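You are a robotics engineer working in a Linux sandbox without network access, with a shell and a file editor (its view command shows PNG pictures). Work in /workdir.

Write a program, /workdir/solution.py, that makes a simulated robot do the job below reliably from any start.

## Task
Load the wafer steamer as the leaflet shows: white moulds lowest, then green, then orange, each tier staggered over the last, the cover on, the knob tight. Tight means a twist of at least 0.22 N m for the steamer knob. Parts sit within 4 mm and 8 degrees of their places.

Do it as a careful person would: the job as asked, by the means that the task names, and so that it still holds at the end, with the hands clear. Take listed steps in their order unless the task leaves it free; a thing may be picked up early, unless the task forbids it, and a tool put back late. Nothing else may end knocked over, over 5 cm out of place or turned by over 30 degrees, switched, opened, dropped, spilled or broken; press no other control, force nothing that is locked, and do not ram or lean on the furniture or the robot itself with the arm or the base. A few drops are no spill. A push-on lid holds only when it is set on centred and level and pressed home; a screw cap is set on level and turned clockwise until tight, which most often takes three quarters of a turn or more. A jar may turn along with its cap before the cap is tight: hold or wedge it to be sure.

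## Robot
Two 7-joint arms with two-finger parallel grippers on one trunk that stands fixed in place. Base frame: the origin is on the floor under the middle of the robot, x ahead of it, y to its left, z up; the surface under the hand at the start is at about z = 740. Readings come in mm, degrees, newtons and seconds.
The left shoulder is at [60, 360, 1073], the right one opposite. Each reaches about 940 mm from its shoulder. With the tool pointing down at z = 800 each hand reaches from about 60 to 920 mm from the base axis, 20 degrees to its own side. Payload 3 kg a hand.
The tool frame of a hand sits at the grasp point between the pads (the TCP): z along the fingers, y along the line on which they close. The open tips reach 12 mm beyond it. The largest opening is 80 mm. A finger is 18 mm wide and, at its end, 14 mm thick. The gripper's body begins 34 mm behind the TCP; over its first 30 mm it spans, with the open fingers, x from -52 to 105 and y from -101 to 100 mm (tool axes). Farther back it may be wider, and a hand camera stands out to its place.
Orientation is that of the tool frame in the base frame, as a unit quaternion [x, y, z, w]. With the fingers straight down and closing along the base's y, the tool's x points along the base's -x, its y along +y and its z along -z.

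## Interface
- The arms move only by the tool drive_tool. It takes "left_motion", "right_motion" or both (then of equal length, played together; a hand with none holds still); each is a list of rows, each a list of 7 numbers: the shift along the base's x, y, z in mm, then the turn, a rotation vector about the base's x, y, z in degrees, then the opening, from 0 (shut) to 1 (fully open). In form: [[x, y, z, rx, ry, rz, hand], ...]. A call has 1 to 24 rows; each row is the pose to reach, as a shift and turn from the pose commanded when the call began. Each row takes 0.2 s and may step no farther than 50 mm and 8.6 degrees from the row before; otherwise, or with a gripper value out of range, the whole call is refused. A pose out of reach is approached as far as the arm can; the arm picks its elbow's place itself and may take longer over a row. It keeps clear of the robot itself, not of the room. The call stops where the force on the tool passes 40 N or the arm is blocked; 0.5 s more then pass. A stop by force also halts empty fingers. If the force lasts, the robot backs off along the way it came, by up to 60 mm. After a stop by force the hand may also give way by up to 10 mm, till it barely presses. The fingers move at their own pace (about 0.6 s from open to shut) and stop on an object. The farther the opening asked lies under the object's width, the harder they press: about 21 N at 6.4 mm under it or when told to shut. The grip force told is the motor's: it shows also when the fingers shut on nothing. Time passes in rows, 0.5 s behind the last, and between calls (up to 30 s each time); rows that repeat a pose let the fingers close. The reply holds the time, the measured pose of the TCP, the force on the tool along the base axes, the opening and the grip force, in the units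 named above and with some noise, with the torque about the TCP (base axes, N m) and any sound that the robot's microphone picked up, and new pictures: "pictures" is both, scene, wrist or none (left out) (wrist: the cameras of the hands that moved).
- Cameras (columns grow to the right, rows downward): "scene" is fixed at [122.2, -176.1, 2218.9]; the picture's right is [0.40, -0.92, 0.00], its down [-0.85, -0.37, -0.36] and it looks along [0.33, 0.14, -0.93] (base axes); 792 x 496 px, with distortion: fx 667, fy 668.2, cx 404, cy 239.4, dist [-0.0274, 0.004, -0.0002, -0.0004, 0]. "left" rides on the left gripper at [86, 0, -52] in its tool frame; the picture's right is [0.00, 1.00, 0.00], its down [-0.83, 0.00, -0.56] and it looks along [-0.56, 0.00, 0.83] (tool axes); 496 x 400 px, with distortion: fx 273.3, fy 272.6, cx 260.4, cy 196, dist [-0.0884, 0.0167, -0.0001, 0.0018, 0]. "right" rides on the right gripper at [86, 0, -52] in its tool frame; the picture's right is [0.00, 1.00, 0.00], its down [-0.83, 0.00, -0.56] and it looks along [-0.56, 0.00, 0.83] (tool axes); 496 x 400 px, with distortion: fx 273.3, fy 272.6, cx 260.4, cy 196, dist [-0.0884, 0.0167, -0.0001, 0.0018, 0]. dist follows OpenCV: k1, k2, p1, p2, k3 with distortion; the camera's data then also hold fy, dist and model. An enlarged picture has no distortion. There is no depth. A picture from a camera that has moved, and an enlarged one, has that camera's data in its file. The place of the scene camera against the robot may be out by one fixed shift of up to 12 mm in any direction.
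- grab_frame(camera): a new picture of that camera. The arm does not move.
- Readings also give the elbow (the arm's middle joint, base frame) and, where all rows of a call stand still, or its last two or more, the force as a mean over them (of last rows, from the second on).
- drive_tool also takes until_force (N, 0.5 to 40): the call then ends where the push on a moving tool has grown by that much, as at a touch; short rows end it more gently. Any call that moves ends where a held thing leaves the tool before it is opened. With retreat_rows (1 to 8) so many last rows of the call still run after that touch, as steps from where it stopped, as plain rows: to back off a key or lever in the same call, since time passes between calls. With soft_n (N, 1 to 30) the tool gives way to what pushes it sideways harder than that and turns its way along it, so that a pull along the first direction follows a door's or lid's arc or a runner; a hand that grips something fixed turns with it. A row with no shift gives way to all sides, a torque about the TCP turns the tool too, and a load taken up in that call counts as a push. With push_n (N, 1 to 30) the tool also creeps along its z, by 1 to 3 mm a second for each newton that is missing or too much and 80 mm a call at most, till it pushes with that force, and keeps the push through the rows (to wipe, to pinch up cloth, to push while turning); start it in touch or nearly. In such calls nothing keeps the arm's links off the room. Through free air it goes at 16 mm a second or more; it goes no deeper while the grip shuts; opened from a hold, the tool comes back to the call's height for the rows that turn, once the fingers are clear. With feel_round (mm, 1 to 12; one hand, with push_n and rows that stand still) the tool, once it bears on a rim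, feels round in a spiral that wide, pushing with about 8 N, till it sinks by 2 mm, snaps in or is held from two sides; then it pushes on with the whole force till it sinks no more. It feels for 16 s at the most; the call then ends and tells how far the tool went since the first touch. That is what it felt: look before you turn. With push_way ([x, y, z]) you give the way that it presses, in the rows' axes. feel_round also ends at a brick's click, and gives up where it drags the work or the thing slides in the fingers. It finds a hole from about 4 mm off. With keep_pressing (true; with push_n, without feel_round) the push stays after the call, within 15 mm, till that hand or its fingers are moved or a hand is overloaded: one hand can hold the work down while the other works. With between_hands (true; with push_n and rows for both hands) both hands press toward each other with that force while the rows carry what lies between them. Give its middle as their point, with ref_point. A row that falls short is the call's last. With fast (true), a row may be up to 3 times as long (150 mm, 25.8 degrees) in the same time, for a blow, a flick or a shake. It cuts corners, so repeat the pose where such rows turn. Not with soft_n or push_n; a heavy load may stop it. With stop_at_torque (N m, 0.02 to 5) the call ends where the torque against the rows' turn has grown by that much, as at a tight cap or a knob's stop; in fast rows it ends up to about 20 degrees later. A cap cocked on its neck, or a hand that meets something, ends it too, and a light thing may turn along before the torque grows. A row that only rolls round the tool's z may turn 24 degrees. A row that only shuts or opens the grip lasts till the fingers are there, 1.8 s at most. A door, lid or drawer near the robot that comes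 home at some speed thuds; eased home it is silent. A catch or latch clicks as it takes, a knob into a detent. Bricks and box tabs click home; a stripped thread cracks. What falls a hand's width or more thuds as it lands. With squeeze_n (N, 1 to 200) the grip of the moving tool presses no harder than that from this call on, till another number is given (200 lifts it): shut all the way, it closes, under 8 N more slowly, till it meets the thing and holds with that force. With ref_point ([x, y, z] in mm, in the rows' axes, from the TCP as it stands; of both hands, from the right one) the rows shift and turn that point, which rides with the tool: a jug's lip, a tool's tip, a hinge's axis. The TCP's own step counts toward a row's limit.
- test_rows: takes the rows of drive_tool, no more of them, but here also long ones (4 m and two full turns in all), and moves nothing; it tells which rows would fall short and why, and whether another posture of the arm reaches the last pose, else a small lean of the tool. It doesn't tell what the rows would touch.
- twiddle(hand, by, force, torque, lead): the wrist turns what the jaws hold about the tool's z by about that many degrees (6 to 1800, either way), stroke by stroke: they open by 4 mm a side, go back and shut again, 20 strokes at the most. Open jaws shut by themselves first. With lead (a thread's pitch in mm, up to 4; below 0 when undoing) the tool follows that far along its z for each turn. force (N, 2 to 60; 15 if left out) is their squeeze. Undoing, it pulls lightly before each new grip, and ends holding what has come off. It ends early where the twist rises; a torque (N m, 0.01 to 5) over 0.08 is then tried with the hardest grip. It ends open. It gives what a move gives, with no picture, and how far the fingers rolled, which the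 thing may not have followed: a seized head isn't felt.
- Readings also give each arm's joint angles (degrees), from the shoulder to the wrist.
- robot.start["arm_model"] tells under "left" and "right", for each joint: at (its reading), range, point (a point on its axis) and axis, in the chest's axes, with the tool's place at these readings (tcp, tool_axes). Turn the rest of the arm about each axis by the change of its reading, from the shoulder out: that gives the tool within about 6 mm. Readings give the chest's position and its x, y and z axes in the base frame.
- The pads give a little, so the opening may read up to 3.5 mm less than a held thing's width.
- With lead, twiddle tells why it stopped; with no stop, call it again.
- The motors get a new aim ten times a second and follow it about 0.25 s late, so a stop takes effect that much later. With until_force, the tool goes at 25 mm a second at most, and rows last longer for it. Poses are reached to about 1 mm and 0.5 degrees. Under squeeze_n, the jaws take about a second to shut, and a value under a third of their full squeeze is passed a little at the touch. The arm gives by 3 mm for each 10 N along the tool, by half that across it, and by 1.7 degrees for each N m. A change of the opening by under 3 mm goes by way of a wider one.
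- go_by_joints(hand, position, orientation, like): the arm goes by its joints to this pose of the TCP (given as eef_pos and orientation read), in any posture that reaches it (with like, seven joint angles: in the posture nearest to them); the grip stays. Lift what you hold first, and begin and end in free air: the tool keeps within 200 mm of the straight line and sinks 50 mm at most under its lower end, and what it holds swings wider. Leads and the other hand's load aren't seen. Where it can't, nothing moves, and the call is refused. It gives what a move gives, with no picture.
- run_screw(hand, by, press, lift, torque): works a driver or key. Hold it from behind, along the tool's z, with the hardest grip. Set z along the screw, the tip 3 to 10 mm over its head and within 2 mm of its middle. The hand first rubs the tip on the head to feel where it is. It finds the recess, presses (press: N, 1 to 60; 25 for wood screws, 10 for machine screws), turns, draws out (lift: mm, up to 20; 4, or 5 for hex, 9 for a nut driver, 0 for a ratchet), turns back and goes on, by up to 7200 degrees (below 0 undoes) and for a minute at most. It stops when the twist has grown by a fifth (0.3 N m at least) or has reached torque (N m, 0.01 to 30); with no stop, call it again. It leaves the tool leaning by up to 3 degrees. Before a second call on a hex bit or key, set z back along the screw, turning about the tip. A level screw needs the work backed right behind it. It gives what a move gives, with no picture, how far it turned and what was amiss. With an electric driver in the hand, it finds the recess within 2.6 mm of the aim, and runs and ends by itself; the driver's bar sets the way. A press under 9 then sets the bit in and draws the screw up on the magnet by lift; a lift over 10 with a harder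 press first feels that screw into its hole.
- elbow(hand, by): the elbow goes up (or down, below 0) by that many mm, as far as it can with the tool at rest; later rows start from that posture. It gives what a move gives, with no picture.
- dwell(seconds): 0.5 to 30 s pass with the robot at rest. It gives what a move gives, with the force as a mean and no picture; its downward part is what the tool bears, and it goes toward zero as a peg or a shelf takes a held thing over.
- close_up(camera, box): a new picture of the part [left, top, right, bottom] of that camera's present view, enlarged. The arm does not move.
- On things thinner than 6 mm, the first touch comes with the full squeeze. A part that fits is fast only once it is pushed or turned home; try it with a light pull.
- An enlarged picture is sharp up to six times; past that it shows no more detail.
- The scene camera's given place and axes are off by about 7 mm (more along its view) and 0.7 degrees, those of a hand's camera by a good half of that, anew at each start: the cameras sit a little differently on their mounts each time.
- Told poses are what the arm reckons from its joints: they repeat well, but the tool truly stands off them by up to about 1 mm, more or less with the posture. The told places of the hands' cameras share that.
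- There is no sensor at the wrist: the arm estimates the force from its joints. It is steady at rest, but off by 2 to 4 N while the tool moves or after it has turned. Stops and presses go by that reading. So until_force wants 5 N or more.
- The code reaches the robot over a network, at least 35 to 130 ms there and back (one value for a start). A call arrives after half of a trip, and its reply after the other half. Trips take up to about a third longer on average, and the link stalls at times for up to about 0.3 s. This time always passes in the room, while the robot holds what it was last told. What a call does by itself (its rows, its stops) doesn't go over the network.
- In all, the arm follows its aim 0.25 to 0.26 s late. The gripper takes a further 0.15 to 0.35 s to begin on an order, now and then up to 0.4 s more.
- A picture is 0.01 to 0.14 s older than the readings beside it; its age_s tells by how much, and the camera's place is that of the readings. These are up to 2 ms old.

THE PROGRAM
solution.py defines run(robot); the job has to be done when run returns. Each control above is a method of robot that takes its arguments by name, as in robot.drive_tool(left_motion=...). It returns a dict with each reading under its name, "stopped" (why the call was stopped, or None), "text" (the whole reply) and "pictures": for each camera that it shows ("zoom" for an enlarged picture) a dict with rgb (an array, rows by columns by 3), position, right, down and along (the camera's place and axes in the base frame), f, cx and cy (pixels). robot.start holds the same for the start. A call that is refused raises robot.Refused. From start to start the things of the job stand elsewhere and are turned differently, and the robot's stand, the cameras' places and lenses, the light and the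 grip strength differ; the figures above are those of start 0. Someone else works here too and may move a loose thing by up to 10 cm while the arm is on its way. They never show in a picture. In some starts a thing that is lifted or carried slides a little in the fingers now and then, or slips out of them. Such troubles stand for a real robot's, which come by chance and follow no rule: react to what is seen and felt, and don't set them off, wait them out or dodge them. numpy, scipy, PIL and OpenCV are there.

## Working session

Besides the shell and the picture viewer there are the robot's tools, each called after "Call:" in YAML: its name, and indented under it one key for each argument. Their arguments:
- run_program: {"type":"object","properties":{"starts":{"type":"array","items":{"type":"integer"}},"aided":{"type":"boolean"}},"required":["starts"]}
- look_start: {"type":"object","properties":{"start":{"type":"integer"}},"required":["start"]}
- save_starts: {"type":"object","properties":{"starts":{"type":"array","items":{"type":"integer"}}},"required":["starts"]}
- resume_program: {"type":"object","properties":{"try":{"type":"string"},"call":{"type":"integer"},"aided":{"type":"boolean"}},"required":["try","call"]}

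Start 0 reads:
time: 0.0
left_eef_pos: [535.0, 97.4, 996.9]
left_orientation: [-0.001, 1.0, 0.0, 0.0]
left_force: [0.0, 0.0, 0.0]
left_wrist_torque: [0.0, 0.0, 0.0]
left_width: 80.0
left_gripper_force: 0.1
left_joint angles: [21.6, 4.1, 7.4, 125.0, -0.7, 50.9, 29.5]
left_elbow: [152.9, 311.8, 1381.8]
right_eef_pos: [504.0, -306.8, 1046.9]
right_orientation: [0.0, 1.0, 0.0, -0.001]
right_force: [0.0, 0.0, 0.0]
right_wrist_torque: [0.0, 0.0, 0.0]
right_width: 80.0
right_gripper_force: 0.1
right_joint angles: [1.9, -15.7, 4.7, 139.5, 1.5, 56.2, 5.6]
right_elbow: [54.0, -352.9, 1399.2]
chest position: [-0.1, -0.3, 1073.1]
chest axes: [[1.0, 0.0004, 0.0], [-0.0004, 1.0, 0.0], [0.0, 0.0, 1.0]]
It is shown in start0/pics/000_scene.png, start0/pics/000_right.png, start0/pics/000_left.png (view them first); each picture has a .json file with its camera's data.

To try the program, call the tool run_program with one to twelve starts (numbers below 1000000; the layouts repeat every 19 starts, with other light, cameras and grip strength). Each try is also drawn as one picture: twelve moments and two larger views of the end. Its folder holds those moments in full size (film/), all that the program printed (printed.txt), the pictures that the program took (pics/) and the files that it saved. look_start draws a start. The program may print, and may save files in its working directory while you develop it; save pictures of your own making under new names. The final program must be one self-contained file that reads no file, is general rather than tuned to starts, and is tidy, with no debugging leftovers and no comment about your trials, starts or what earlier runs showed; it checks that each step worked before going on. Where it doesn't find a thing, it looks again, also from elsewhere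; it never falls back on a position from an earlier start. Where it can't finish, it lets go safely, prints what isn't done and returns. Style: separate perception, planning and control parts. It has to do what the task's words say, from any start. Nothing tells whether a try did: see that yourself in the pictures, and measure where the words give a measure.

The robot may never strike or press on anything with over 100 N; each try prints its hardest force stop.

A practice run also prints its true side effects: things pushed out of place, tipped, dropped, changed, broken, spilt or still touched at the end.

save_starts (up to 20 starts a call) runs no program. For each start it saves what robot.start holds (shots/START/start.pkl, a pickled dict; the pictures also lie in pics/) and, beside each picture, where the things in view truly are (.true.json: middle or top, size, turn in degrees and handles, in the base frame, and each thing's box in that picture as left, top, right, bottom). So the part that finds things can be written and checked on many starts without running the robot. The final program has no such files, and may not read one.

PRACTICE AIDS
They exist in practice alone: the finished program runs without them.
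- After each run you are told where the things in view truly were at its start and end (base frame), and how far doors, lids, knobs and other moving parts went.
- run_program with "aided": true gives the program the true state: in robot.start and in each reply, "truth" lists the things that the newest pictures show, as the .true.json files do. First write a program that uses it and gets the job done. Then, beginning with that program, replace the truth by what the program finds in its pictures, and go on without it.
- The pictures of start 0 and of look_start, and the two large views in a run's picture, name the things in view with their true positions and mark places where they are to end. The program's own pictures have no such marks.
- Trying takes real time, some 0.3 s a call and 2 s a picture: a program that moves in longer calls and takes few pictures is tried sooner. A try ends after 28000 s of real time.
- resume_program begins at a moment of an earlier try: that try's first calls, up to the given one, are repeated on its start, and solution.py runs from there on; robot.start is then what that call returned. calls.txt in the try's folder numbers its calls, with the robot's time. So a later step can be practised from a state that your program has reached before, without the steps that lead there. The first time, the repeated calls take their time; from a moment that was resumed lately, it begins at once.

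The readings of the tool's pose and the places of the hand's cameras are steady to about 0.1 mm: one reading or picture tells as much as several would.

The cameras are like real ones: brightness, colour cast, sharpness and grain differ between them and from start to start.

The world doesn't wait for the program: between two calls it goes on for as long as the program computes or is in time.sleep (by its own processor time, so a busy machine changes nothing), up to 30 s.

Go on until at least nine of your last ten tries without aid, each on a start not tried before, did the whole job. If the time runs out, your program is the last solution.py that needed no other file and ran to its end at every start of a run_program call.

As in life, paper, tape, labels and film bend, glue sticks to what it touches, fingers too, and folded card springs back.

```bash
cd /workdir; ls -laR . | head -50; cat start0/pics/*.json; nproc; python3 -c "import cv2,scipy,numpy;print(cv2.__version__,scipy.__version__,numpy.__version__)"
```

```text
.:
total 16
drwxr-xr-x  4 agent agent 4096 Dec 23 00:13 .
drwxr-xr-x 22 root  root  4096 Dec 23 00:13 ..
drwxr-xr-x  2 agent agent 4096 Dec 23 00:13 pics
drwxr-xr-x  3 agent agent 4096 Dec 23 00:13 start0

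./pics:
total 8
drwxr-xr-x 2 agent agent 4096 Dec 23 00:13 .
drwxr-xr-x 4 agent agent 4096 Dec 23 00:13 ..

./start0:
total 12
drwxr-xr-x 3 agent agent 4096 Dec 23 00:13 .
drwxr-xr-x 4 agent agent 4096 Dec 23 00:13 ..
drwxr-xr-x 2 agent agent 4096 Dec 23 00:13 pics

./start0/pics:
total 1068
drwxr-xr-x 2 agent agent   4096 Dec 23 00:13 .
drwxr-xr-x 3 agent agent   4096 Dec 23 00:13 ..
-rw-r--r-- 1 agent agent    272 Jan  1  1970 000_left.json
-rw-r--r-- 1 agent agent 282174 Jan  1  1970 000_left.png
-rw-r--r-- 1 agent agent    271 Jan  1  1970 000_right.json
-rw-r--r-- 1 agent agent 253653 Jan  1  1970 000_right.png
-rw-r--r-- 1 agent agent    275 Jan  1  1970 000_scene.json
-rw-r--r-- 1 agent agent 533381 Jan  1  1970 000_scene.png
{"position": [448.6, 96.9, 1048.2], "right": [-0.0011, 1.0, -0.0006], "down": [0.8268, 0.0012, 0.5626], "along": [0.5626, 0.0002, -0.8268], "f": 273.3, "cx": 260.4, "cy": 196.0, "fy": 272.6, "dist": [-0.0884, 0.0167, -0.0001, 0.0018, 0], "model": "radial", "age_s": 0.024}{"position": [419.0, -306.9, 1099.6], "right": [-0.0005, 1.0, -0.0003], "down": [0.8273, 0.0006, 0.5618], "along": [0.5618, 0.0, -0.8273], "f": 273.3, "cx": 260.4, "cy": 196.0, "fy": 272.6, "dist": [-0.0884, 0.0167, -0.0001, 0.0018, 0], "model": "radial", "age_s": 0.041}{"position": [122.2, -176.1, 2218.9], "right": [0.3997, -0.9166, 0.0], "down": [-0.855, -0.3729, -0.3605], "along": [0.3304, 0.1441, -0.9328], "f": 667.0, "cx": 404.0, "cy": 239.4, "fy": 668.2, "dist": [-0.0274, 0.004, -0.0002, -0.0004, 0], "model": "radial", "age_s": 0.026}2
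4.12.0 1.16.1 2.3.5
```

View /workdir/start0/pics/000_scene.png

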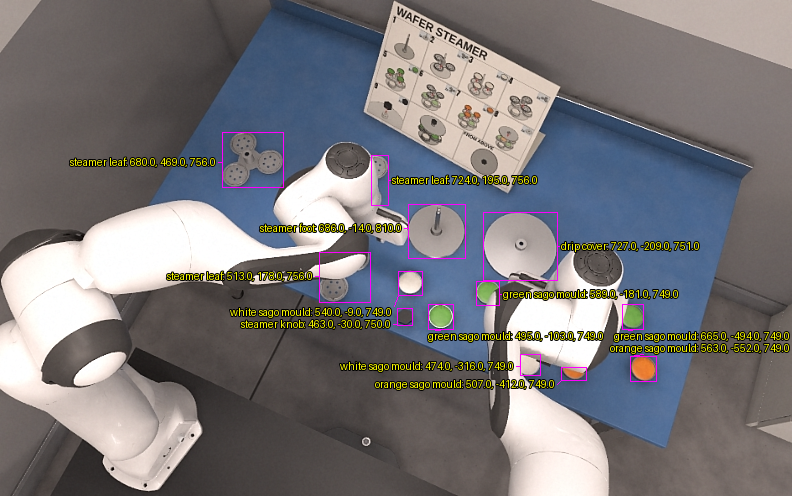

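View /workdir/start0/pics/000_right.png

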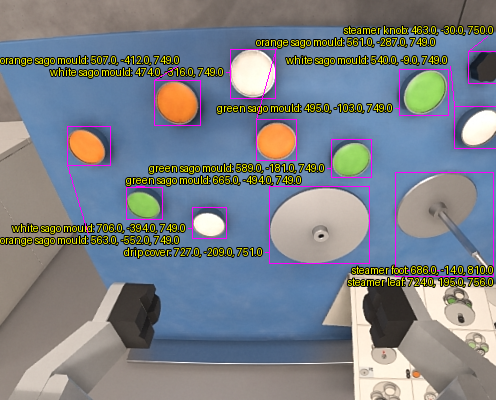

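View /workdir/start0/pics/000_left.png

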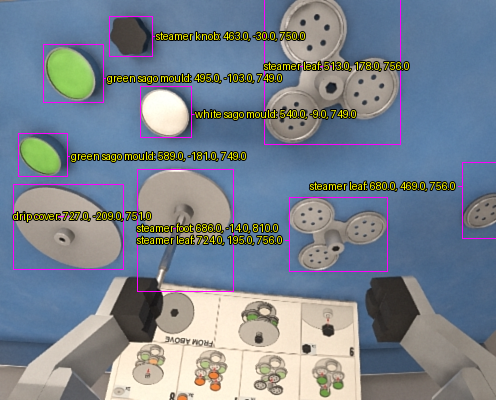

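Call:
save_starts:
  starts: [0,1,2,3,4,5,6,7,8]

```text
shots/0: start.pkl, pics/000_scene.true.json, pics/000_right.true.json, pics/000_left.true.json
shots/1: start.pkl, pics/000_scene.true.json, pics/000_right.true.json, pics/000_left.true.json
shots/2: start.pkl, pics/000_scene.true.json, pics/000_right.true.json, pics/000_left.true.json
shots/3: start.pkl, pics/000_scene.true.json, pics/000_right.true.json, pics/000_left.true.json
shots/4: start.pkl, pics/000_scene.true.json, pics/000_right.true.json, pics/000_left.true.json
shots/5: start.pkl, pics/000_scene.true.json, pics/000_right.true.json, pics/000_left.true.json
shots/6: start.pkl, pics/000_scene.true.json, pics/000_right.true.json, pics/000_left.true.json
shots/7: start.pkl, pics/000_scene.true.json, pics/000_right.true.json, pics/000_left.true.json
shots/8: start.pkl, pics/000_scene.true.json, pics/000_right.true.json, pics/000_left.true.json
```

```bash
cd /workdir; ls -R shots | head -30; cat shots/0/pics/*scene*.true.json; python3 -c "
import pickle
d=pickle.load(open('shots/0/start.pkl','rb'))
for k,v in d.items():
    if k!='pictures': print(k,v)
print({k:(v if k!='rgb' else v.shape) for k,v in d['pictures']['left'].items()})
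"
```

```text
shots:
0
1
2
3
4
5
6
7
8

shots/0:
pics
start.pkl

shots/0/pics:
000_left.json
000_left.png
000_left.true.json
000_right.json
000_right.png
000_right.true.json
000_scene.json
000_scene.png
000_scene.true.json

shots/1:
pics
start.pkl

{"time_s": 0.0, "things": [{"name": "steamer foot", "centre": [686.0, -14.0, 810.0], "size": [136.0, 136.0, 140.0], "yaw": 162.0, "tilt": 0, "foot_top_z": [740.0, 880.0], "box": [408, 204, 465, 258]}, {"name": "steamer leaf", "centre": [513.0, 178.0, 756.0], "size": [153.0, 141.0, 32.0], "yaw": 170.0, "tilt": 0, "foot_top_z": [740.0, 772.0], "box": [319, 252, 370, 302]}, {"name": "white sago mould", "centre": [540.0, -9.0, 749.0], "size": [53.0, 53.0, 18.0], "yaw": 2.0, "tilt": 0, "foot_top_z": [740.0, 758.0], "box": [398, 271, 422, 295]}, {"name": "white sago mould", "centre": [706.0, -394.0, 749.0], "size": [53.0, 53.0, 18.0], "yaw": 3.0, "tilt": 0, "foot_top_z": [740.0, 758.0]}, {"name": "white sago mould", "centre": [474.0, -316.0, 749.0], "size": [53.0, 53.0, 18.0], "yaw": -93.0, "tilt": 0, "foot_top_z": [740.0, 758.0], "box": [520, 354, 540, 375]}, {"name": "steamer leaf", "centre": [724.0, 195.0, 756.0], "size": [153.0, 141.0, 32.0], "yaw": -46.0, "tilt": 0, "foot_top_z": [740.0, 772.0], "box": [371, 155, 388, 205]}, {"name": "green sago mould", "centre": [495.0, -103.0, 749.0], "size": [53.0, 53.0, 18.0], "yaw": -178.0, "tilt": 0, "foot_top_z": [740.0, 758.0], "box": [428, 304, 453, 329]}, {"name": "green sago mould", "centre": [589.0, -181.0, 749.0], "size": [53.0, 53.0, 18.0], "yaw": -89.0, "tilt": 0, "foot_top_z": [740.0, 758.0], "box": [476, 281, 499, 305]}, {"name": "green sago mould", "centre": [665.0, -494.0, 749.0], "size": [53.0, 53.0, 18.0], "yaw": -113.0, "tilt": 0, "foot_top_z": [740.0, 758.0], "box": [622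, 304, 643, 329]}, {"name": "steamer leaf", "centre": [680.0, 469.0, 756.0], "size": [153.0, 141.0, 32.0], "yaw": 17.0, "tilt": 0, "foot_top_z": [740.0, 772.0], "box": [222, 132, 283, 187]}, {"name": "orange sago mould", "centre": [561.0, -287.0, 749.0], "size": [53.0, 53.0, 18.0], "yaw": 53.0, "tilt": 0, "foot_top_z": [740.0, 758.0]}, {"name": "orange sago mould", "centre": [507.0, -412.0, 749.0], "size": [53.0, 53.0, 18.0], "yaw": -97.0, "tilt": 0, "foot_top_z": [740.0, 758.0], "box": [561, 367, 586, 380]}, {"name": "orange sago mould", "centre": [563.0, -552.0, 749.0], "size": [53.0, 53.0, 18.0], "yaw": 130.0, "tilt": 0, "foot_top_z": [740.0, 758.0], "box": [630, 356, 656, 381]}, {"name": "drip cover", "centre": [727.0, -209.0, 751.0], "size": [172.0, 172.0, 22.0], "yaw": -92.0, "tilt": 0, "foot_top_z": [740.0, 762.0], "box": [483, 212, 557, 280]}, {"name": "steamer knob", "centre": [463.0, -30.0, 750.0], "size": [35.0, 35.0, 20.0], "yaw": 90.0, "tilt": 0, "foot_top_z": [740.0, 760.0], "box": [397, 308, 412, 325]}]}stopped None
text time: 0.0
left_eef_pos: [535.0, 97.4, 996.9]
left_orientation: [-0.001, 1.0, 0.0, 0.0]
left_force: [0.0, 0.0, 0.0]
left_wrist_torque: [0.0, 0.0, 0.0]
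left_width: 80.0
left_gripper_force: 0.1
left_joint angles: [21.6, 4.1, 7.4, 125.0, -0.7, 50.9, 29.5]
left_elbow: [152.9, 311.8, 1381.8]
right_eef_pos: [504.0, -306.8, 1046.9]
right_orientation: [0.0, 1.0, 0.0, -0.001]
right_force: [0.0, 0.0, 0.0]
right_wrist_torque: [0.0, 0.0, 0.0]
right_width: 80.0
right_gripper_force: 0.1
right_joint angles: [1.9, -15.7, 4.7, 139.5, 1.5, 56.2, 5.6]
right_elbow: [54.0, -352.9, 1399.2]
chest position: [-0.1, -0.3, 1073.1]
chest axes: [[1.0, 0.0004, 0.0], [-0.0004, 1.0, 0.0], [0.0, 0.0, 1.0]]
time 0.0
left_eef_pos [535.0, 97.4, 996.9]
left_orientation [-0.001, 1.0, 0.0, 0.0]
left_force [0.0, 0.0, 0.0]
left_wrist_torque [0.0, 0.0, 0.0]
left_width 80.0
left_gripper_force 0.1
left_joint angles [21.6, 4.1, 7.4, 125.0, -0.7, 50.9, 29.5]
left_elbow [152.9, 311.8, 1381.8]
right_eef_pos [504.0, -306.8, 1046.9]
right_orientation [0.0, 1.0, 0.0, -0.001]
right_force [0.0, 0.0, 0.0]
right_wrist_torque [0.0, 0.0, 0.0]
right_width 80.0
right_gripper_force 0.1
right_joint angles [1.9, -15.7, 4.7, 139.5, 1.5, 56.2, 5.6]
right_elbow [54.0, -352.9, 1399.2]
chest position [-0.1, -0.3, 1073.1]
chest axes [[1.0, 0.0004, 0.0], [-0.0004, 1.0, 0.0], [0.0, 0.0, 1.0]]
arm_model {'left': {'at': [21.63, 4.1, 7.42, 125.05, -0.68, 50.89, 29.49], 'range': [[-164.0, 164.0], [-99.0, 99.0], [-164.0, 164.0], [6.0, 174.0], [-164.0, 164.0], [-33.0, 179.0], [-209.0, 119.0]], 'point': [[60.0, 360.0, 0.0], [60.0, 360.0, 0.0], [81.0, 351.7, 315.2], [153.0, 311.7, 309.3], [458.2, 140.4, 131.1], [458.2, 140.4, 131.1], [534.8, 97.2, 24.1]], 'axis': [[0.0, 0.0, -1.0], [0.3686, 0.9296, 0.0], [-0.0665, 0.0264, -0.9974], [0.4852, 0.8744, -0.0092], [-0.6756, 0.3816, 0.6309], [0.4918, 0.8707, 0.0], [0.0001, 0.0, 1.0]], 'slides': [False, False, False, False, False, False, False], 'tcp':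 [534.8, 97.2, -75.9], 'tool_axes': [[-1.0, -0.0006, 0.0001], [-0.0006, 1.0, 0.0], [-0.0001, 0.0, -1.0]]}, 'right': {'at': [1.92, -15.65, 4.72, 139.46, 1.55, 56.21, 5.59], 'range': [[-164.0, 164.0], [-99.0, 99.0], [-164.0, 164.0], [6.0, 174.0], [-164.0, 164.0], [-33.0, 179.0], [-209.0, 119.0]], 'point': [[60.0, -360.0, 0.0], [60.0, -360.0, 0.0], [-25.2, -362.9, 304.3], [53.7, -353.4, 326.5], [416.6, -315.5, 181.0], [416.6, -315.5, 181.0], [504.0, -306.9, 73.9]], 'axis': [[0.0, 0.0, 1.0], [-0.0336, 0.9994, 0.0], [-0.2696, -0.0091, 0.9629], [-0.1126, 0.9934, -0.0222], [0.8265, 0.0813, -0.5571], [-0.0977, 0.9952, 0.0002], [-0.001, 0.0001, -1.0]], 'slides': [False, False, False, False, False, False, False], 'tcp': [503.9, -306.9, -26.1], 'tool_axes': [[-1.0, -0.0003, 0.001], [-0.0003, 1.0, 0.0001], [-0.001, 0.0001, -1.0]]}}
{'position': array([ 448.6,   96.9, 1048.2]), 'right': array([-1.1e-03,  1.0e+00, -6.0e-04]), 'down': array([0.8268, 0.0012, 0.5626]), 'along': array([ 5.626e-01,  2.000e-04, -8.268e-01]), 'f': 273.3, 'cx': 260.4, 'cy': 196.0, 'fy': 272.6, 'dist': array([-0.0884,  0.0167, -0.0001,  0.0018,  0.    ]), 'model': 'radial', 'age_s': 0.024, 'rgb': (400, 496, 3)}
```

```bash
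cd /workdir; cat > solution.py <<'E'
def run(robot):
    r=robot.close_up(camera="scene", box=[350,0,570,200])
    print(r['text'])
    print({k:(v if k!='rgb' else v.shape) for k,v in r['pictures']['zoom'].items()})
    for b in ([360,0,480,100],[440,30,560,130],[360,60,480,160],[430,100,550,200],[390,190,490,270],[210,120,300,195],[475,205,565,285],[385,260,465,335]):
        r=robot.close_up(camera="scene", box=b)
    for b in ([255,0,410,150],[305,60,355,110],[130,160,240,300],[100,5,165,65],[130,80,200,145],[10,175,130,280],[280,190,395,280]):
        r=robot.close_up(camera="left", box=b)
    print({k:(v if k!='rgb' else v.shape) for k,v in r['pictures']['zoom'].items()})
    print(robot.start.get('truth'))
E
python3 - <<'E'
import json,cv2,numpy as np
ims=[]
for s in range(9):
    t=json.load(open(f'/workdir/shots/{s}/pics/000_scene.true.json'))
    print(s)
    for th in t['things']: print('  ',th['name'],th['centre'],th['size'],th['yaw'],th['foot_top_z'])
    ims.append(cv2.imread(f'/workdir/shots/{s}/pics/000_scene.png'))
print([i.shape for i in ims])
cv2.imwrite('/workdir/pics/m.png',np.vstack([np.hstack([cv2.resize(i,(660,413)) for i in ims[k:k+3]]) for k in (0,3,6)]))
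E
```

```text
0
   steamer foot [686.0, -14.0, 810.0] [136.0, 136.0, 140.0] 162.0 [740.0, 880.0]
   steamer leaf [513.0, 178.0, 756.0] [153.0, 141.0, 32.0] 170.0 [740.0, 772.0]
   white sago mould [540.0, -9.0, 749.0] [53.0, 53.0, 18.0] 2.0 [740.0, 758.0]
   white sago mould [706.0, -394.0, 749.0] [53.0, 53.0, 18.0] 3.0 [740.0, 758.0]
   white sago mould [474.0, -316.0, 749.0] [53.0, 53.0, 18.0] -93.0 [740.0, 758.0]
   steamer leaf [724.0, 195.0, 756.0] [153.0, 141.0, 32.0] -46.0 [740.0, 772.0]
   green sago mould [495.0, -103.0, 749.0] [53.0, 53.0, 18.0] -178.0 [740.0, 758.0]
   green sago mould [589.0, -181.0, 749.0] [53.0, 53.0, 18.0] -89.0 [740.0, 758.0]
   green sago mould [665.0, -494.0, 749.0] [53.0, 53.0, 18.0] -113.0 [740.0, 758.0]
   steamer leaf [680.0, 469.0, 756.0] [153.0, 141.0, 32.0] 17.0 [740.0, 772.0]
   orange sago mould [561.0, -287.0, 749.0] [53.0, 53.0, 18.0] 53.0 [740.0, 758.0]
   orange sago mould [507.0, -412.0, 749.0] [53.0, 53.0, 18.0] -97.0 [740.0, 758.0]
   orange sago mould [563.0, -552.0, 749.0] [53.0, 53.0, 18.0] 130.0 [740.0, 758.0]
   drip cover [727.0, -209.0, 751.0] [172.0, 172.0, 22.0] -92.0 [740.0, 762.0]
   steamer knob [463.0, -30.0, 750.0] [35.0, 35.0, 20.0] 90.0 [740.0, 760.0]
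1
   steamer foot [586.0, -62.0, 810.0] [136.0, 136.0, 140.0] -100.0 [740.0, 880.0]
   steamer leaf [487.0, 143.0, 756.0] [153.0, 141.0, 32.0] -80.0 [740.0, 772.0]
   white sago mould [442.0, -2.0, 749.0] [53.0, 53.0, 18.0] 127.0 [740.0, 758.0]
   white sago mould [747.0, -454.0, 749.0] [53.0, 53.0, 18.0] 69.0 [740.0, 758.0]
   white sago mould [438.0, -279.0, 749.0] [53.0, 53.0, 18.0] -128.0 [740.0, 758.0]
   steamer leaf [681.0, 159.0, 756.0] [153.0, 141.0, 32.0] -46.0 [740.0, 772.0]
   green sago mould [428.0, -192.0, 749.0] [53.0, 53.0, 18.0] -82.0 [740.0, 758.0]
   green sago mould [539.0, -190.0, 749.0] [53.0, 53.0, 18.0] -73.0 [740.0, 758.0]
   green sago mould [616.0, -572.0, 749.0] [53.0, 53.0, 18.0] 77.0 [740.0, 758.0]
   steamer leaf [528.0, 416.0, 756.0] [153.0, 141.0, 32.0] 155.0 [740.0, 772.0]
   orange sago mould [639.0, -431.0, 749.0] [53.0, 53.0, 18.0] -146.0 [740.0, 758.0]
   orange sago mould [536.0, -541.0, 749.0] [53.0, 53.0, 18.0] 163.0 [740.0, 758.0]
   orange sago mould [443.0, -419.0, 749.0] [53.0, 53.0, 18.0] -131.0 [740.0, 758.0]
   drip cover [693.0, -254.0, 751.0] [172.0, 172.0, 22.0] -92.0 [740.0, 762.0]
   steamer knob [729.0, -94.0, 750.0] [35.0, 35.0, 20.0] -130.0 [740.0, 760.0]
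   leaflet [938.0, -34.0, 873.0] [420.0, 193.0, 265.0] -93.0 [740.0, 1005.0]
2
   steamer foot [605.0, 150.0, 810.0] [136.0, 136.0, 140.0] -90.0 [740.0, 880.0]
   steamer leaf [484.0, 329.0, 756.0] [153.0, 141.0, 32.0] -82.0 [740.0, 772.0]
   white sago mould [448.0, 106.0, 749.0] [53.0, 53.0, 18.0] -115.0 [740.0, 758.0]
   white sago mould [679.0, -192.0, 749.0] [53.0, 53.0, 18.0] 78.0 [740.0, 758.0]
   white sago mould [474.0, -148.0, 749.0] [53.0, 53.0, 18.0] -93.0 [740.0, 758.0]
   steamer leaf [671.0, 346.0, 756.0] [153.0, 141.0, 32.0] -45.0 [740.0, 772.0]
   green sago mould [499.0, -245.0, 749.0] [53.0, 53.0, 18.0] 98.0 [740.0, 758.0]
   green sago mould [731.0, 114.0, 749.0] [53.0, 53.0, 18.0] 57.0 [740.0, 758.0]
   green sago mould [396.0, -249.0, 749.0] [53.0, 53.0, 18.0] -134.0 [740.0, 758.0]
   steamer leaf [606.0, 611.0, 756.0] [153.0, 141.0, 32.0] -28.0 [740.0, 772.0]
   orange sago mould [493.0, 6.0, 749.0] [53.0, 53.0, 18.0] 16.0 [740.0, 758.0]
   orange sago mould [746.0, -277.0, 749.0] [53.0, 53.0, 18.0] -63.0 [740.0, 758.0]
   orange sago mould [529.0, -330.0, 749.0] [53.0, 53.0, 18.0] 90.0 [740.0, 758.0]
   drip cover [666.0, -45.0, 751.0] [172.0, 172.0, 22.0] -87.0 [740.0, 762.0]
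   steamer knob [461.0, 200.0, 750.0] [35.0, 35.0, 20.0] -129.0 [740.0, 760.0]
   leaflet [914.0, 147.0, 873.0] [420.0, 193.0, 265.0] -98.0 [740.0, 1005.0]
3
   steamer foot [805.0, 136.0, 810.0] [136.0, 136.0, 140.0] 13.0 [740.0, 880.0]
   steamer leaf [598.0, 310.0, 756.0] [153.0, 141.0, 32.0] -85.0 [740.0, 772.0]
   white sago mould [521.0, 23.0, 749.0] [53.0, 53.0, 18.0] -172.0 [740.0, 758.0]
   white sago mould [545.0, -376.0, 749.0] [53.0, 53.0, 18.0] -179.0 [740.0, 758.0]
   white sago mould [671.0, -256.0, 749.0] [53.0, 53.0, 18.0] 17.0 [740.0, 758.0]
   steamer leaf [796.0, 369.0, 756.0] [153.0, 141.0, 32.0] 86.0 [740.0, 772.0]
   green sago mould [548.0, -90.0, 749.0] [53.0, 53.0, 18.0] 64.0 [740.0, 758.0]
   green sago mould [613.0, 0.0, 749.0] [53.0, 53.0, 18.0] -5.0 [740.0, 758.0]
   green sago mould [824.0, -281.0, 749.0] [53.0, 53.0, 18.0] 144.0 [740.0, 758.0]
   steamer leaf [812.0, 632.0, 756.0] [153.0, 141.0, 32.0] -62.0 [740.0, 772.0]
   orange sago mould [608.0, -175.0, 749.0] [53.0, 53.0, 18.0] 8.0 [740.0, 758.0]
   orange sago mould [574.0, -253.0, 749.0] [53.0, 53.0, 18.0] -79.0 [740.0, 758.0]
   orange sago mould [630.0, -82.0, 749.0] [53.0, 53.0, 18.0] 179.0 [740.0, 758.0]
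   drip cover [778.0, -56.0, 751.0] [172.0, 172.0, 22.0] -90.0 [740.0, 762.0]
   steamer knob [683.0, 147.0, 750.0] [35.0, 35.0, 20.0] 120.0 [740.0, 760.0]
4
   steamer foot [666.0, 103.0, 810.0] [136.0, 136.0, 140.0] -94.0 [740.0, 880.0]
   steamer leaf [538.0, 318.0, 756.0] [153.0, 141.0, 32.0] 1.0 [740.0, 772.0]
   white sago mould [538.0, 38.0, 749.0] [53.0, 53.0, 18.0] 63.0 [740.0, 758.0]
   white sago mould [567.0, -196.0, 749.0] [53.0, 53.0, 18.0] -104.0 [740.0, 758.0]
   white sago mould [476.0, -213.0, 749.0] [53.0, 53.0, 18.0] 73.0 [740.0, 758.0]
   steamer leaf [742.0, 317.0, 756.0] [153.0, 141.0, 32.0] -56.0 [740.0, 772.0]
   green sago mould [494.0, -95.0, 749.0] [53.0, 53.0, 18.0] -96.0 [740.0, 758.0]
   green sago mould [572.0, -62.0, 749.0] [53.0, 53.0, 18.0] -167.0 [740.0, 758.0]
   green sago mould [766.0, -307.0, 749.0] [53.0, 53.0, 18.0] -164.0 [740.0, 758.0]
   steamer leaf [562.0, 541.0, 756.0] [153.0, 141.0, 32.0] 117.0 [740.0, 772.0]
   orange sago mould [545.0, -380.0, 749.0] [53.0, 53.0, 18.0] -142.0 [740.0, 758.0]
   orange sago mould [655.0, -279.0, 749.0] [53.0, 53.0, 18.0] 30.0 [740.0, 758.0]
   orange sago mould [662.0, -373.0, 749.0] [53.0, 53.0, 18.0] -62.0 [740.0, 758.0]
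   drip cover [735.0, -77.0, 751.0] [172.0, 172.0, 22.0] -87.0 [740.0, 762.0]
   steamer knob [498.0, 175.0, 750.0] [35.0, 35.0, 20.0] 11.0 [740.0, 760.0]
5
   steamer foot [553.0, 90.0, 810.0] [136.0, 136.0, 140.0] -2.0 [740.0, 880.0]
   steamer leaf [445.0, 322.0, 756.0] [153.0, 141.0, 32.0] -92.0 [740.0, 772.0]
   white sago mould [372.0, -49.0, 749.0] [53.0, 53.0, 18.0] -89.0 [740.0, 758.0]
   white sago mould [692.0, -252.0, 749.0] [53.0, 53.0, 18.0] -151.0 [740.0, 758.0]
   white sago mould [391.0, -162.0, 749.0] [53.0, 53.0, 18.0] -37.0 [740.0, 758.0]
   steamer leaf [657.0, 292.0, 756.0] [153.0, 141.0, 32.0] -49.0 [740.0, 772.0]
   green sago mould [480.0, -180.0, 749.0] [53.0, 53.0, 18.0] -148.0 [740.0, 758.0]
   green sago mould [508.0, -55.0, 749.0] [53.0, 53.0, 18.0] 4.0 [740.0, 758.0]
   green sago mould [605.0, -253.0, 749.0] [53.0, 53.0, 18.0] -87.0 [740.0, 758.0]
   steamer leaf [602.0, 530.0, 756.0] [153.0, 141.0, 32.0] -39.0 [740.0, 772.0]
   orange sago mould [471.0, -299.0, 749.0] [53.0, 53.0, 18.0] -139.0 [740.0, 758.0]
   orange sago mould [379.0, -363.0, 749.0] [53.0, 53.0, 18.0] -99.0 [740.0, 758.0]
   orange sago mould [593.0, -389.0, 749.0] [53.0, 53.0, 18.0] -41.0 [740.0, 758.0]
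   drip cover [662.0, -92.0, 751.0] [172.0, 172.0, 22.0] -85.0 [740.0, 762.0]
   steamer knob [444.0, 137.0, 750.0] [35.0, 35.0, 20.0] -176.0 [740.0, 760.0]
   leaflet [885.0, 128.0, 873.0] [420.0, 193.0, 265.0] -90.0 [740.0, 1005.0]
6
   steamer foot [601.0, 40.0, 810.0] [136.0, 136.0, 140.0] -109.0 [740.0, 880.0]
   steamer leaf [453.0, 256.0, 756.0] [153.0, 141.0, 32.0] -136.0 [740.0, 772.0]
   white sago mould [446.0, -127.0, 749.0] [53.0, 53.0, 18.0] 106.0 [740.0, 758.0]
   white sago mould [630.0, -303.0, 749.0] [53.0, 53.0, 18.0] 30.0 [740.0, 758.0]
   white sago mould [532.0, -104.0, 749.0] [53.0, 53.0, 18.0] 169.0 [740.0, 758.0]
   steamer leaf [677.0, 257.0, 756.0] [153.0, 141.0, 32.0] -57.0 [740.0, 772.0]
   green sago mould [458.0, -2.0, 749.0] [53.0, 53.0, 18.0] -16.0 [740.0, 758.0]
   green sago mould [472.0, -241.0, 749.0] [53.0, 53.0, 18.0] 117.0 [740.0, 758.0]
   green sago mould [454.0, -440.0, 749.0] [53.0, 53.0, 18.0] -110.0 [740.0, 758.0]
   steamer leaf [549.0, 473.0, 756.0] [153.0, 141.0, 32.0] 178.0 [740.0, 772.0]
   orange sago mould [768.0, 28.0, 749.0] [53.0, 53.0, 18.0] 91.0 [740.0, 758.0]
   orange sago mould [476.0, -354.0, 749.0] [53.0, 53.0, 18.0] 115.0 [740.0, 758.0]
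   orange sago mould [671.0, -433.0, 749.0] [53.0, 53.0, 18.0] -3.0 [740.0, 758.0]
   drip cover [686.0, -162.0, 751.0] [172.0, 172.0, 22.0] -93.0 [740.0, 762.0]
   steamer knob [435.0, 72.0, 750.0] [35.0, 35.0, 20.0] -141.0 [740.0, 760.0]
7
   steamer foot [658.0, 108.0, 810.0] [136.0, 136.0, 140.0] 1.0 [740.0, 880.0]
   steamer leaf [458.0, 314.0, 756.0] [153.0, 141.0, 32.0] -90.0 [740.0, 772.0]
   white sago mould [449.0, 167.0, 749.0] [53.0, 53.0, 18.0] -63.0 [740.0, 758.0]
   white sago mould [522.0, -407.0, 749.0] [53.0, 53.0, 18.0] 54.0 [740.0, 758.0]
   white sago mould [464.0, -252.0, 749.0] [53.0, 53.0, 18.0] -96.0 [740.0, 758.0]
   steamer leaf [671.0, 296.0, 756.0] [153.0, 141.0, 32.0] -45.0 [740.0, 772.0]
   green sago mould [800.0, -312.0, 749.0] [53.0, 53.0, 18.0] -6.0 [740.0, 758.0]
   green sago mould [517.0, 44.0, 749.0] [53.0, 53.0, 18.0] 32.0 [740.0, 758.0]
   green sago mould [545.0, -113.0, 749.0] [53.0, 53.0, 18.0] 81.0 [740.0, 758.0]
   steamer leaf [576.0, 549.0, 756.0] [153.0, 141.0, 32.0] -68.0 [740.0, 772.0]
   orange sago mould [449.0, -51.0, 749.0] [53.0, 53.0, 18.0] -174.0 [740.0, 758.0]
   orange sago mould [437.0, -389.0, 749.0] [53.0, 53.0, 18.0] -9.0 [740.0, 758.0]
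   orange sago mould [579.0, -306.0, 749.0] [53.0, 53.0, 18.0] -106.0 [740.0, 758.0]
   drip cover [717.0, -73.0, 751.0] [172.0, 172.0, 22.0] -92.0 [740.0, 762.0]
   steamer knob [445.0, 71.0, 750.0] [35.0, 35.0, 20.0] 99.0 [740.0, 760.0]
   leaflet [944.0, -5.0, 873.0] [420.0, 193.0, 265.0] -89.0 [740.0, 1005.0]
8
   steamer foot [651.0, -52.0, 810.0] [136.0, 136.0, 140.0] -103.0 [740.0, 880.0]
   steamer leaf [549.0, 168.0, 756.0] [153.0, 141.0, 32.0] -86.0 [740.0, 772.0]
   white sago mould [796.0, -55.0, 749.0] [53.0, 53.0, 18.0] 97.0 [740.0, 758.0]
   white sago mould [482.0, -233.0, 749.0] [53.0, 53.0, 18.0] -171.0 [740.0, 758.0]
   white sago mould [487.0, -432.0, 749.0] [53.0, 53.0, 18.0] 41.0 [740.0, 758.0]
   steamer leaf [766.0, 160.0, 756.0] [153.0, 141.0, 32.0] 15.0 [740.0, 772.0]
   green sago mould [773.0, -535.0, 749.0] [53.0, 53.0, 18.0] 26.0 [740.0, 758.0]
   green sago mould [595.0, -210.0, 749.0] [53.0, 53.0, 18.0] -91.0 [740.0, 758.0]
   green sago mould [856.0, -413.0, 749.0] [53.0, 53.0, 18.0] 170.0 [740.0, 758.0]
   steamer leaf [747.0, 415.0, 756.0] [153.0, 141.0, 32.0] 50.0 [740.0, 772.0]
   orange sago mould [524.0, -133.0, 749.0] [53.0, 53.0, 18.0] 3.0 [740.0, 758.0]
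   orange sago mould [537.0, -325.0, 749.0] [53.0, 53.0, 18.0] 74.0 [740.0, 758.0]
   orange sago mould [596.0, -586.0, 749.0] [53.0, 53.0, 18.0] 137.0 [740.0, 758.0]
   drip cover [746.0, -269.0, 751.0] [172.0, 172.0, 22.0] -86.0 [740.0, 762.0]
   steamer knob [490.0, 0.0, 750.0] [35.0, 35.0, 20.0] -100.0 [740.0, 760.0]
   leaflet [987.0, 59.0, 873.0] [420.0, 193.0, 265.0] -95.0 [740.0, 1005.0]
[(496, 792, 3), (496, 792, 3), (496, 792, 3), (496, 792, 3), (496, 792, 3), (496, 792, 3), (496, 792, 3), (496, 792, 3), (496, 792, 3)]
```

Call:
run_program:
  starts: [0]
  aided: true

```text
start 0: the program ran to its end; ended at 2 s after 16 calls; force stops 0; side effects: none; picture: runs/002_start0/film.png
truly, at the start (base frame, mm): steamer foot middle [686.0, -14.0, 810.0], turned 162.0 degrees; steamer leaf middle [513.0, 178.0, 756.0], turned 170.0 degrees; white sago mould middle [540.0, -9.0, 749.0], turned 2.0 degrees; white sago mould middle [706.0, -394.0, 749.0], turned 3.0 degrees; white sago mould middle [474.0, -316.0, 749.0], turned -93.0 degrees; steamer leaf middle [724.0, 195.0, 756.0], turned -46.0 degrees; green sago mould middle [495.0, -103.0, 749.0], turned -178.0 degrees; green sago mould middle [589.0, -181.0, 749.0], turned -89.0 degrees; green sago mould middle [665.0, -494.0, 749.0], turned -113.0 degrees; steamer leaf middle [680.0, 469.0, 756.0], turned 17.0 degrees; orange sago mould middle [561.0, -287.0, 749.0], turned 53.0 degrees; orange sago mould middle [507.0, -412.0, 749.0], turned -97.0 degrees; orange sago mould middle [563.0, -552.0, 749.0], turned 130.0 degrees; drip cover middle [727.0, -209.0, 751.0], turned -92.0 degrees; steamer knob middle [463.0, -30.0, 750.0], turned 90.0 degrees
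truly, at the end (base frame, mm): steamer foot middle [686.0, -14.0, 810.0], turned 162.0 degrees; steamer leaf middle [513.0, 178.0, 756.0], turned 170.0 degrees; white sago mould middle [540.0, -9.0, 749.0], turned 2.0 degrees; white sago mould middle [706.0, -394.0, 749.0], turned 3.0 degrees; white sago mould middle [474.0, -316.0, 749.0], turned -93.0 degrees; steamer leaf middle [724.0, 195.0, 756.0], turned -46.0 degrees; green sago mould middle [495.0, -103.0, 749.0], turned -178.0 degrees; green sago mould middle [589.0, -181.0, 749.0], turned -89.0 degrees; green sago mould middle [665.0, -494.0, 749.0], turned -113.0 degrees; steamer leaf middle [680.0, 469.0, 756.0], turned 17.0 degrees; orange sago mould middle [561.0, -287.0, 749.0], turned 53.0 degrees; orange sago mould middle [507.0, -412.0, 749.0], turned -97.0 degrees; orange sago mould middle [563.0, -552.0, 749.0], turned 130.0 degrees; drip cover middle [727.0, -209.0, 751.0], turned -92.0 degrees; steamer knob middle [463.0, -30.0, 750.0], turned 90.0 degrees
, 'cy': 595.7, 'age_s': 0.039, 'rgb': (498, 792, 3)}
{'position': array([ 448.6,   96.9, 1048.2]), 'right': array([-1.1e-03,  1.0e+00, -6.0e-04]), 'down': array([0.8267, 0.0013, 0.5626]), 'along': array([ 5.626e-01,  2.000e-04, -8.267e-01]), 'f': 1143.1, 'cx': -82.1, 'cy': 28.7, 'age_s': 0.047, 'rgb': (394, 496, 3)}
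[{'name': 'steamer foot', 'centre': [686.0, -14.0, 810.0], 'size': [136.0, 136.0, 140.0], 'yaw': 162.0, 'tilt': 0, 'foot_top_z': [740.0, 880.0]}, {'name': 'steamer leaf', 'centre': [513.0, 178.0, 756.0], 'size': [153.0, 141.0, 32.0], 'yaw': 170.0, 'tilt': 0, 'foot_top_z': [740.0, 772.0]}, {'name': 'white sago mould', 'centre': [540.0, -9.0, 749.0], 'size': [53.0, 53.0, 18.0], 'yaw': 2.0, 'tilt': 0, 'foot_top_z': [740.0, 758.0]}, {'name': 'white sago mould', 'centre': [706.0, -394.0, 749.0], 'size': [53.0, 53.0, 18.0], 'yaw': 3.0, 'tilt': 0, 'foot_top_z': [740.0, 758.0]}, {'name': 'white sago mould', 'centre': [474.0, -316.0, 749.0], 'size': [53.0, 53.0, 18.0], 'yaw': -93.0, 'tilt': 0, 'foot_top_z': [740.0, 758.0]}, {'name': 'steamer leaf', 'centre': [724.0, 195.0, 756.0], 'size': [153.0, 141.0, 32.0], 'yaw': -46.0, 'tilt': 0, 'foot_top_z': [740.0, 772.0]}, {'name': 'green sago mould', 'centre': [495.0, -103.0, 749.0], 'size': [53.0, 53.0, 18.0], 'yaw': -178.0, 'tilt': 0, 'foot_top_z': [740.0, 758.0]}, {'name': 'green sago mould', 'centre': [589.0, -181.0, 749.0], 'size': [53.0, 53.0, 18.0], 'yaw': -89.0, 'tilt': 0, 'foot_top_z': [740.0, 758.0]}, {'name': 'green sago mould', 'centre': [665.0, -494.0, 749.0], 'size': [53.0, 53.0, 18.0], 'yaw': -113.0, 'tilt': 0, 'foot_top_z': [740.0, 758.0]}, {'name': 'steamer leaf', 'centre': [680.0, 469.0, 756.0], 'size': [153.0, 141.0, 32.0], 'yaw': 17.0, 'tilt': 0, 'foot_top_z': [740.0, 772.0]}, {'name': 'orange sago mould', 'centre': [561.0, -287.0, 749.0], 'size': [53.0, 53.0, 18.0], 'yaw': 53.0, 'tilt': 0, 'foot_top_z': [740.0, 758.0]}, {'name': 'orange sago mould', 'centre': [507.0, -412.0, 749.0], 'size': [53.0, 53.0, 18.0], 'yaw': -97.0, 'tilt': 0, 'foot_top_z': [740.0, 758.0]}, {'name': 'orange sago mould', 'centre': [563.0, -552.0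, 749.0], 'size': [53.0, 53.0, 18.0], 'yaw': 130.0, 'tilt': 0, 'foot_top_z': [740.0, 758.0]}, {'name': 'drip cover', 'centre': [727.0, -209.0, 751.0], 'size': [172.0, 172.0, 22.0], 'yaw': -92.0, 'tilt': 0, 'foot_top_z': [740.0, 762.0]}, {'name': 'steamer knob', 'centre': [463.0, -30.0, 750.0], 'size': [35.0, 35.0, 20.0], 'yaw': 90.0, 'tilt': 0, 'foot_top_z': [740.0, 760.0]}]
```

View /workdir/pics/m.png

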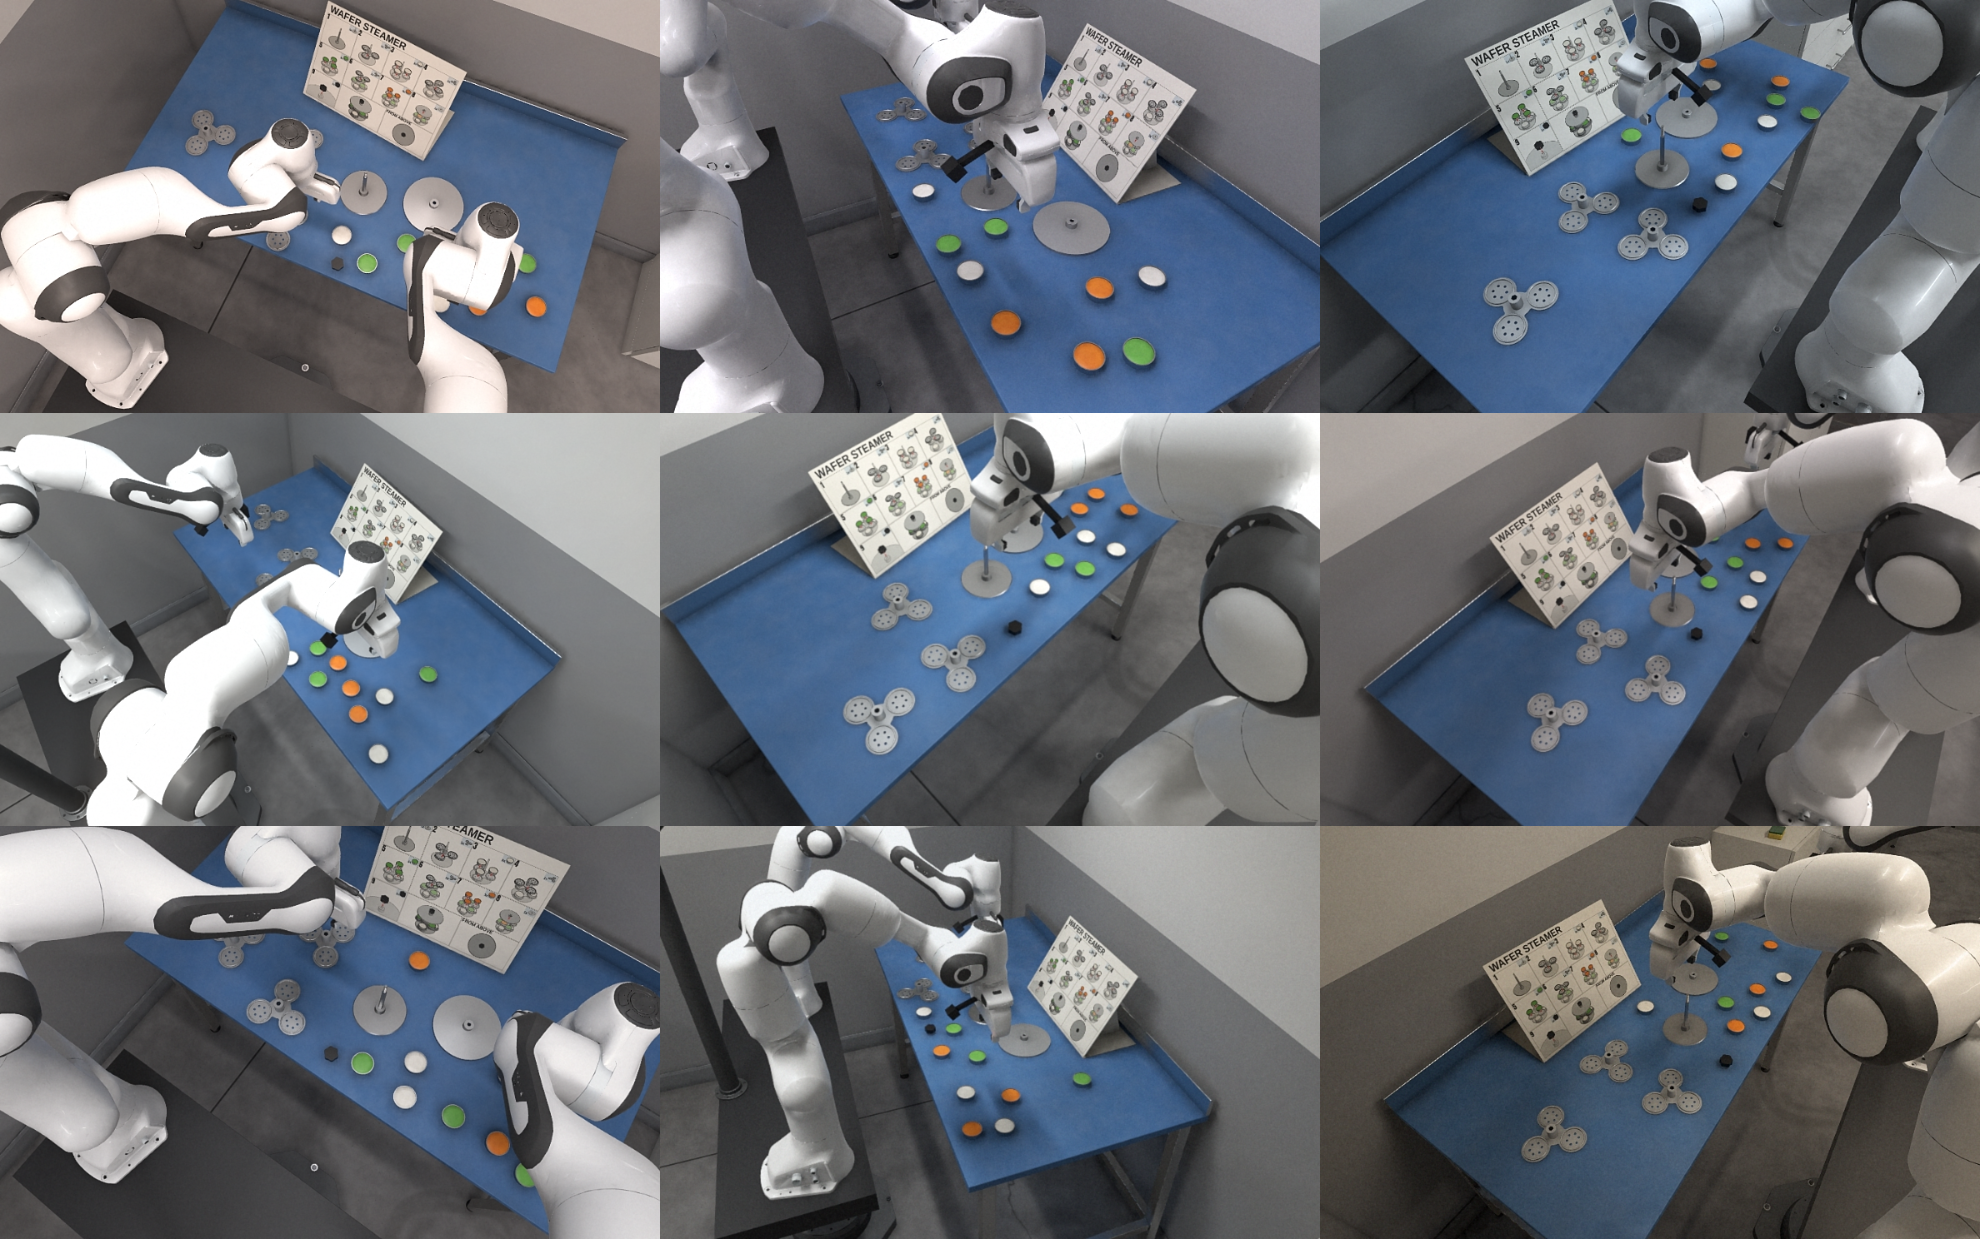

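```bash
cd /workdir; ls runs runs/002_start0 runs/002_start0/pics; cat runs/002_start0/calls.txt; head -40 runs/002_start0/printed.txt | cut -c1-300
```

```text
runs:
002_start0

runs/002_start0:
calls.txt
film
film.png
pics
printed.txt
solution.py

runs/002_start0/pics:
000_left.json
000_left.png
000_right.json
000_right.png
000_scene.json
000_scene.png
001_zoom.json
001_zoom.png
002_zoom.json
002_zoom.png
003_zoom.json
003_zoom.png
004_zoom.json
004_zoom.png
005_zoom.json
005_zoom.png
006_zoom.json
006_zoom.png
007_zoom.json
007_zoom.png
008_zoom.json
008_zoom.png
009_zoom.json
009_zoom.png
010_zoom.json
010_zoom.png
011_zoom.json
011_zoom.png
012_zoom.json
012_zoom.png
013_zoom.json
013_zoom.png
014_zoom.json
014_zoom.png
015_zoom.json
015_zoom.png
016_zoom.json
016_zoom.png
1 0.1 s close_up
2 0.2 s close_up
3 0.3 s close_up
4 0.5 s close_up
5 0.6 s close_up
6 0.7 s close_up
7 0.9 s close_up
8 1.0 s close_up
9 1.1 s close_up
10 1.3 s close_up
11 1.4 s close_up
12 1.6 s close_up
13 1.7 s close_up
14 1.8 s close_up
15 1.9 s close_up
16 2.1 s close_up
2.48 times; it has an f, cx and cy of its own
{'position': array([ 122.2, -176.1, 2218.9]), 'right': array([ 0.3997, -0.9166,  0.    ]), 'down': array([-0.855 , -0.3729, -0.3605]), 'along': array([ 0.3304,  0.1441, -0.9328]), 'f': 1654.5, 'cx': 256.0, 'cy': 595.7, 'age_s': 0.039, 'rgb': (498, 792, 3)}
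{'position': array([ 448.6,   96.9, 1048.2]), 'right': array([-1.1e-03,  1.0e+00, -6.0e-04]), 'down': array([0.8267, 0.0013, 0.5626]), 'along': array([ 5.626e-01,  2.000e-04, -8.267e-01]), 'f': 1143.1, 'cx': -82.1, 'cy': 28.7, 'age_s': 0.047, 'rgb': (394, 496, 3)}
[{'name': 'steamer foot', 'centre': [686.0, -14.0, 810.0], 'size': [136.0, 136.0, 140.0], 'yaw': 162.0, 'tilt': 0, 'foot_top_z': [740.0, 880.0]}, {'name': 'steamer leaf', 'centre': [513.0, 178.0, 756.0], 'size': [153.0, 141.0, 32.0], 'yaw': 170.0, 'tilt': 0, 'foot_top_z': [740.0, 772.0]}, {'name': '
```

```bash
cd /workdir; mkdir -p dev; cat > dev/mont.py <<'E'
import sys,cv2,numpy as np
def mont(files,out,cols=2,scale=1.0):
    ims=[cv2.imread(f) if isinstance(f,str) else f for f in files]
    h=max(i.shape[0] for i in ims);w=max(i.shape[1] for i in ims)
    rows=(len(ims)+cols-1)//cols
    M=np.zeros((rows*h,cols*w,3),np.uint8)
    for k,i in enumerate(ims):
        y,x=(k//cols)*h,(k%cols)*w
        M[y:y+i.shape[0],x:x+i.shape[1]]=i
        if isinstance(files[k],str): cv2.putText(M,files[k].split('/')[-1][:-4],(x+3,y+14),0,0.5,(0,255,255),1)
    if scale!=1: M=cv2.resize(M,None,fx=scale,fy=scale,interpolation=cv2.INTER_AREA if scale<1 else cv2.INTER_CUBIC)
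    cv2.imwrite(out,M)
if __name__=='__main__':
    mont(sys.argv[4:],sys.argv[1],int(sys.argv[2]),float(sys.argv[3]))
E
P=runs/002_start0/pics; python3 dev/mont.py pics/a.png 2 1 $P/00[2-5]_zoom.png; python3 dev/mont.py pics/b.png 2 0.8 $P/00[6-9]_zoom.png; python3 dev/mont.py pics/c.png 3 1 $P/01[0-5]_zoom.png
```

```text
(no output)
```

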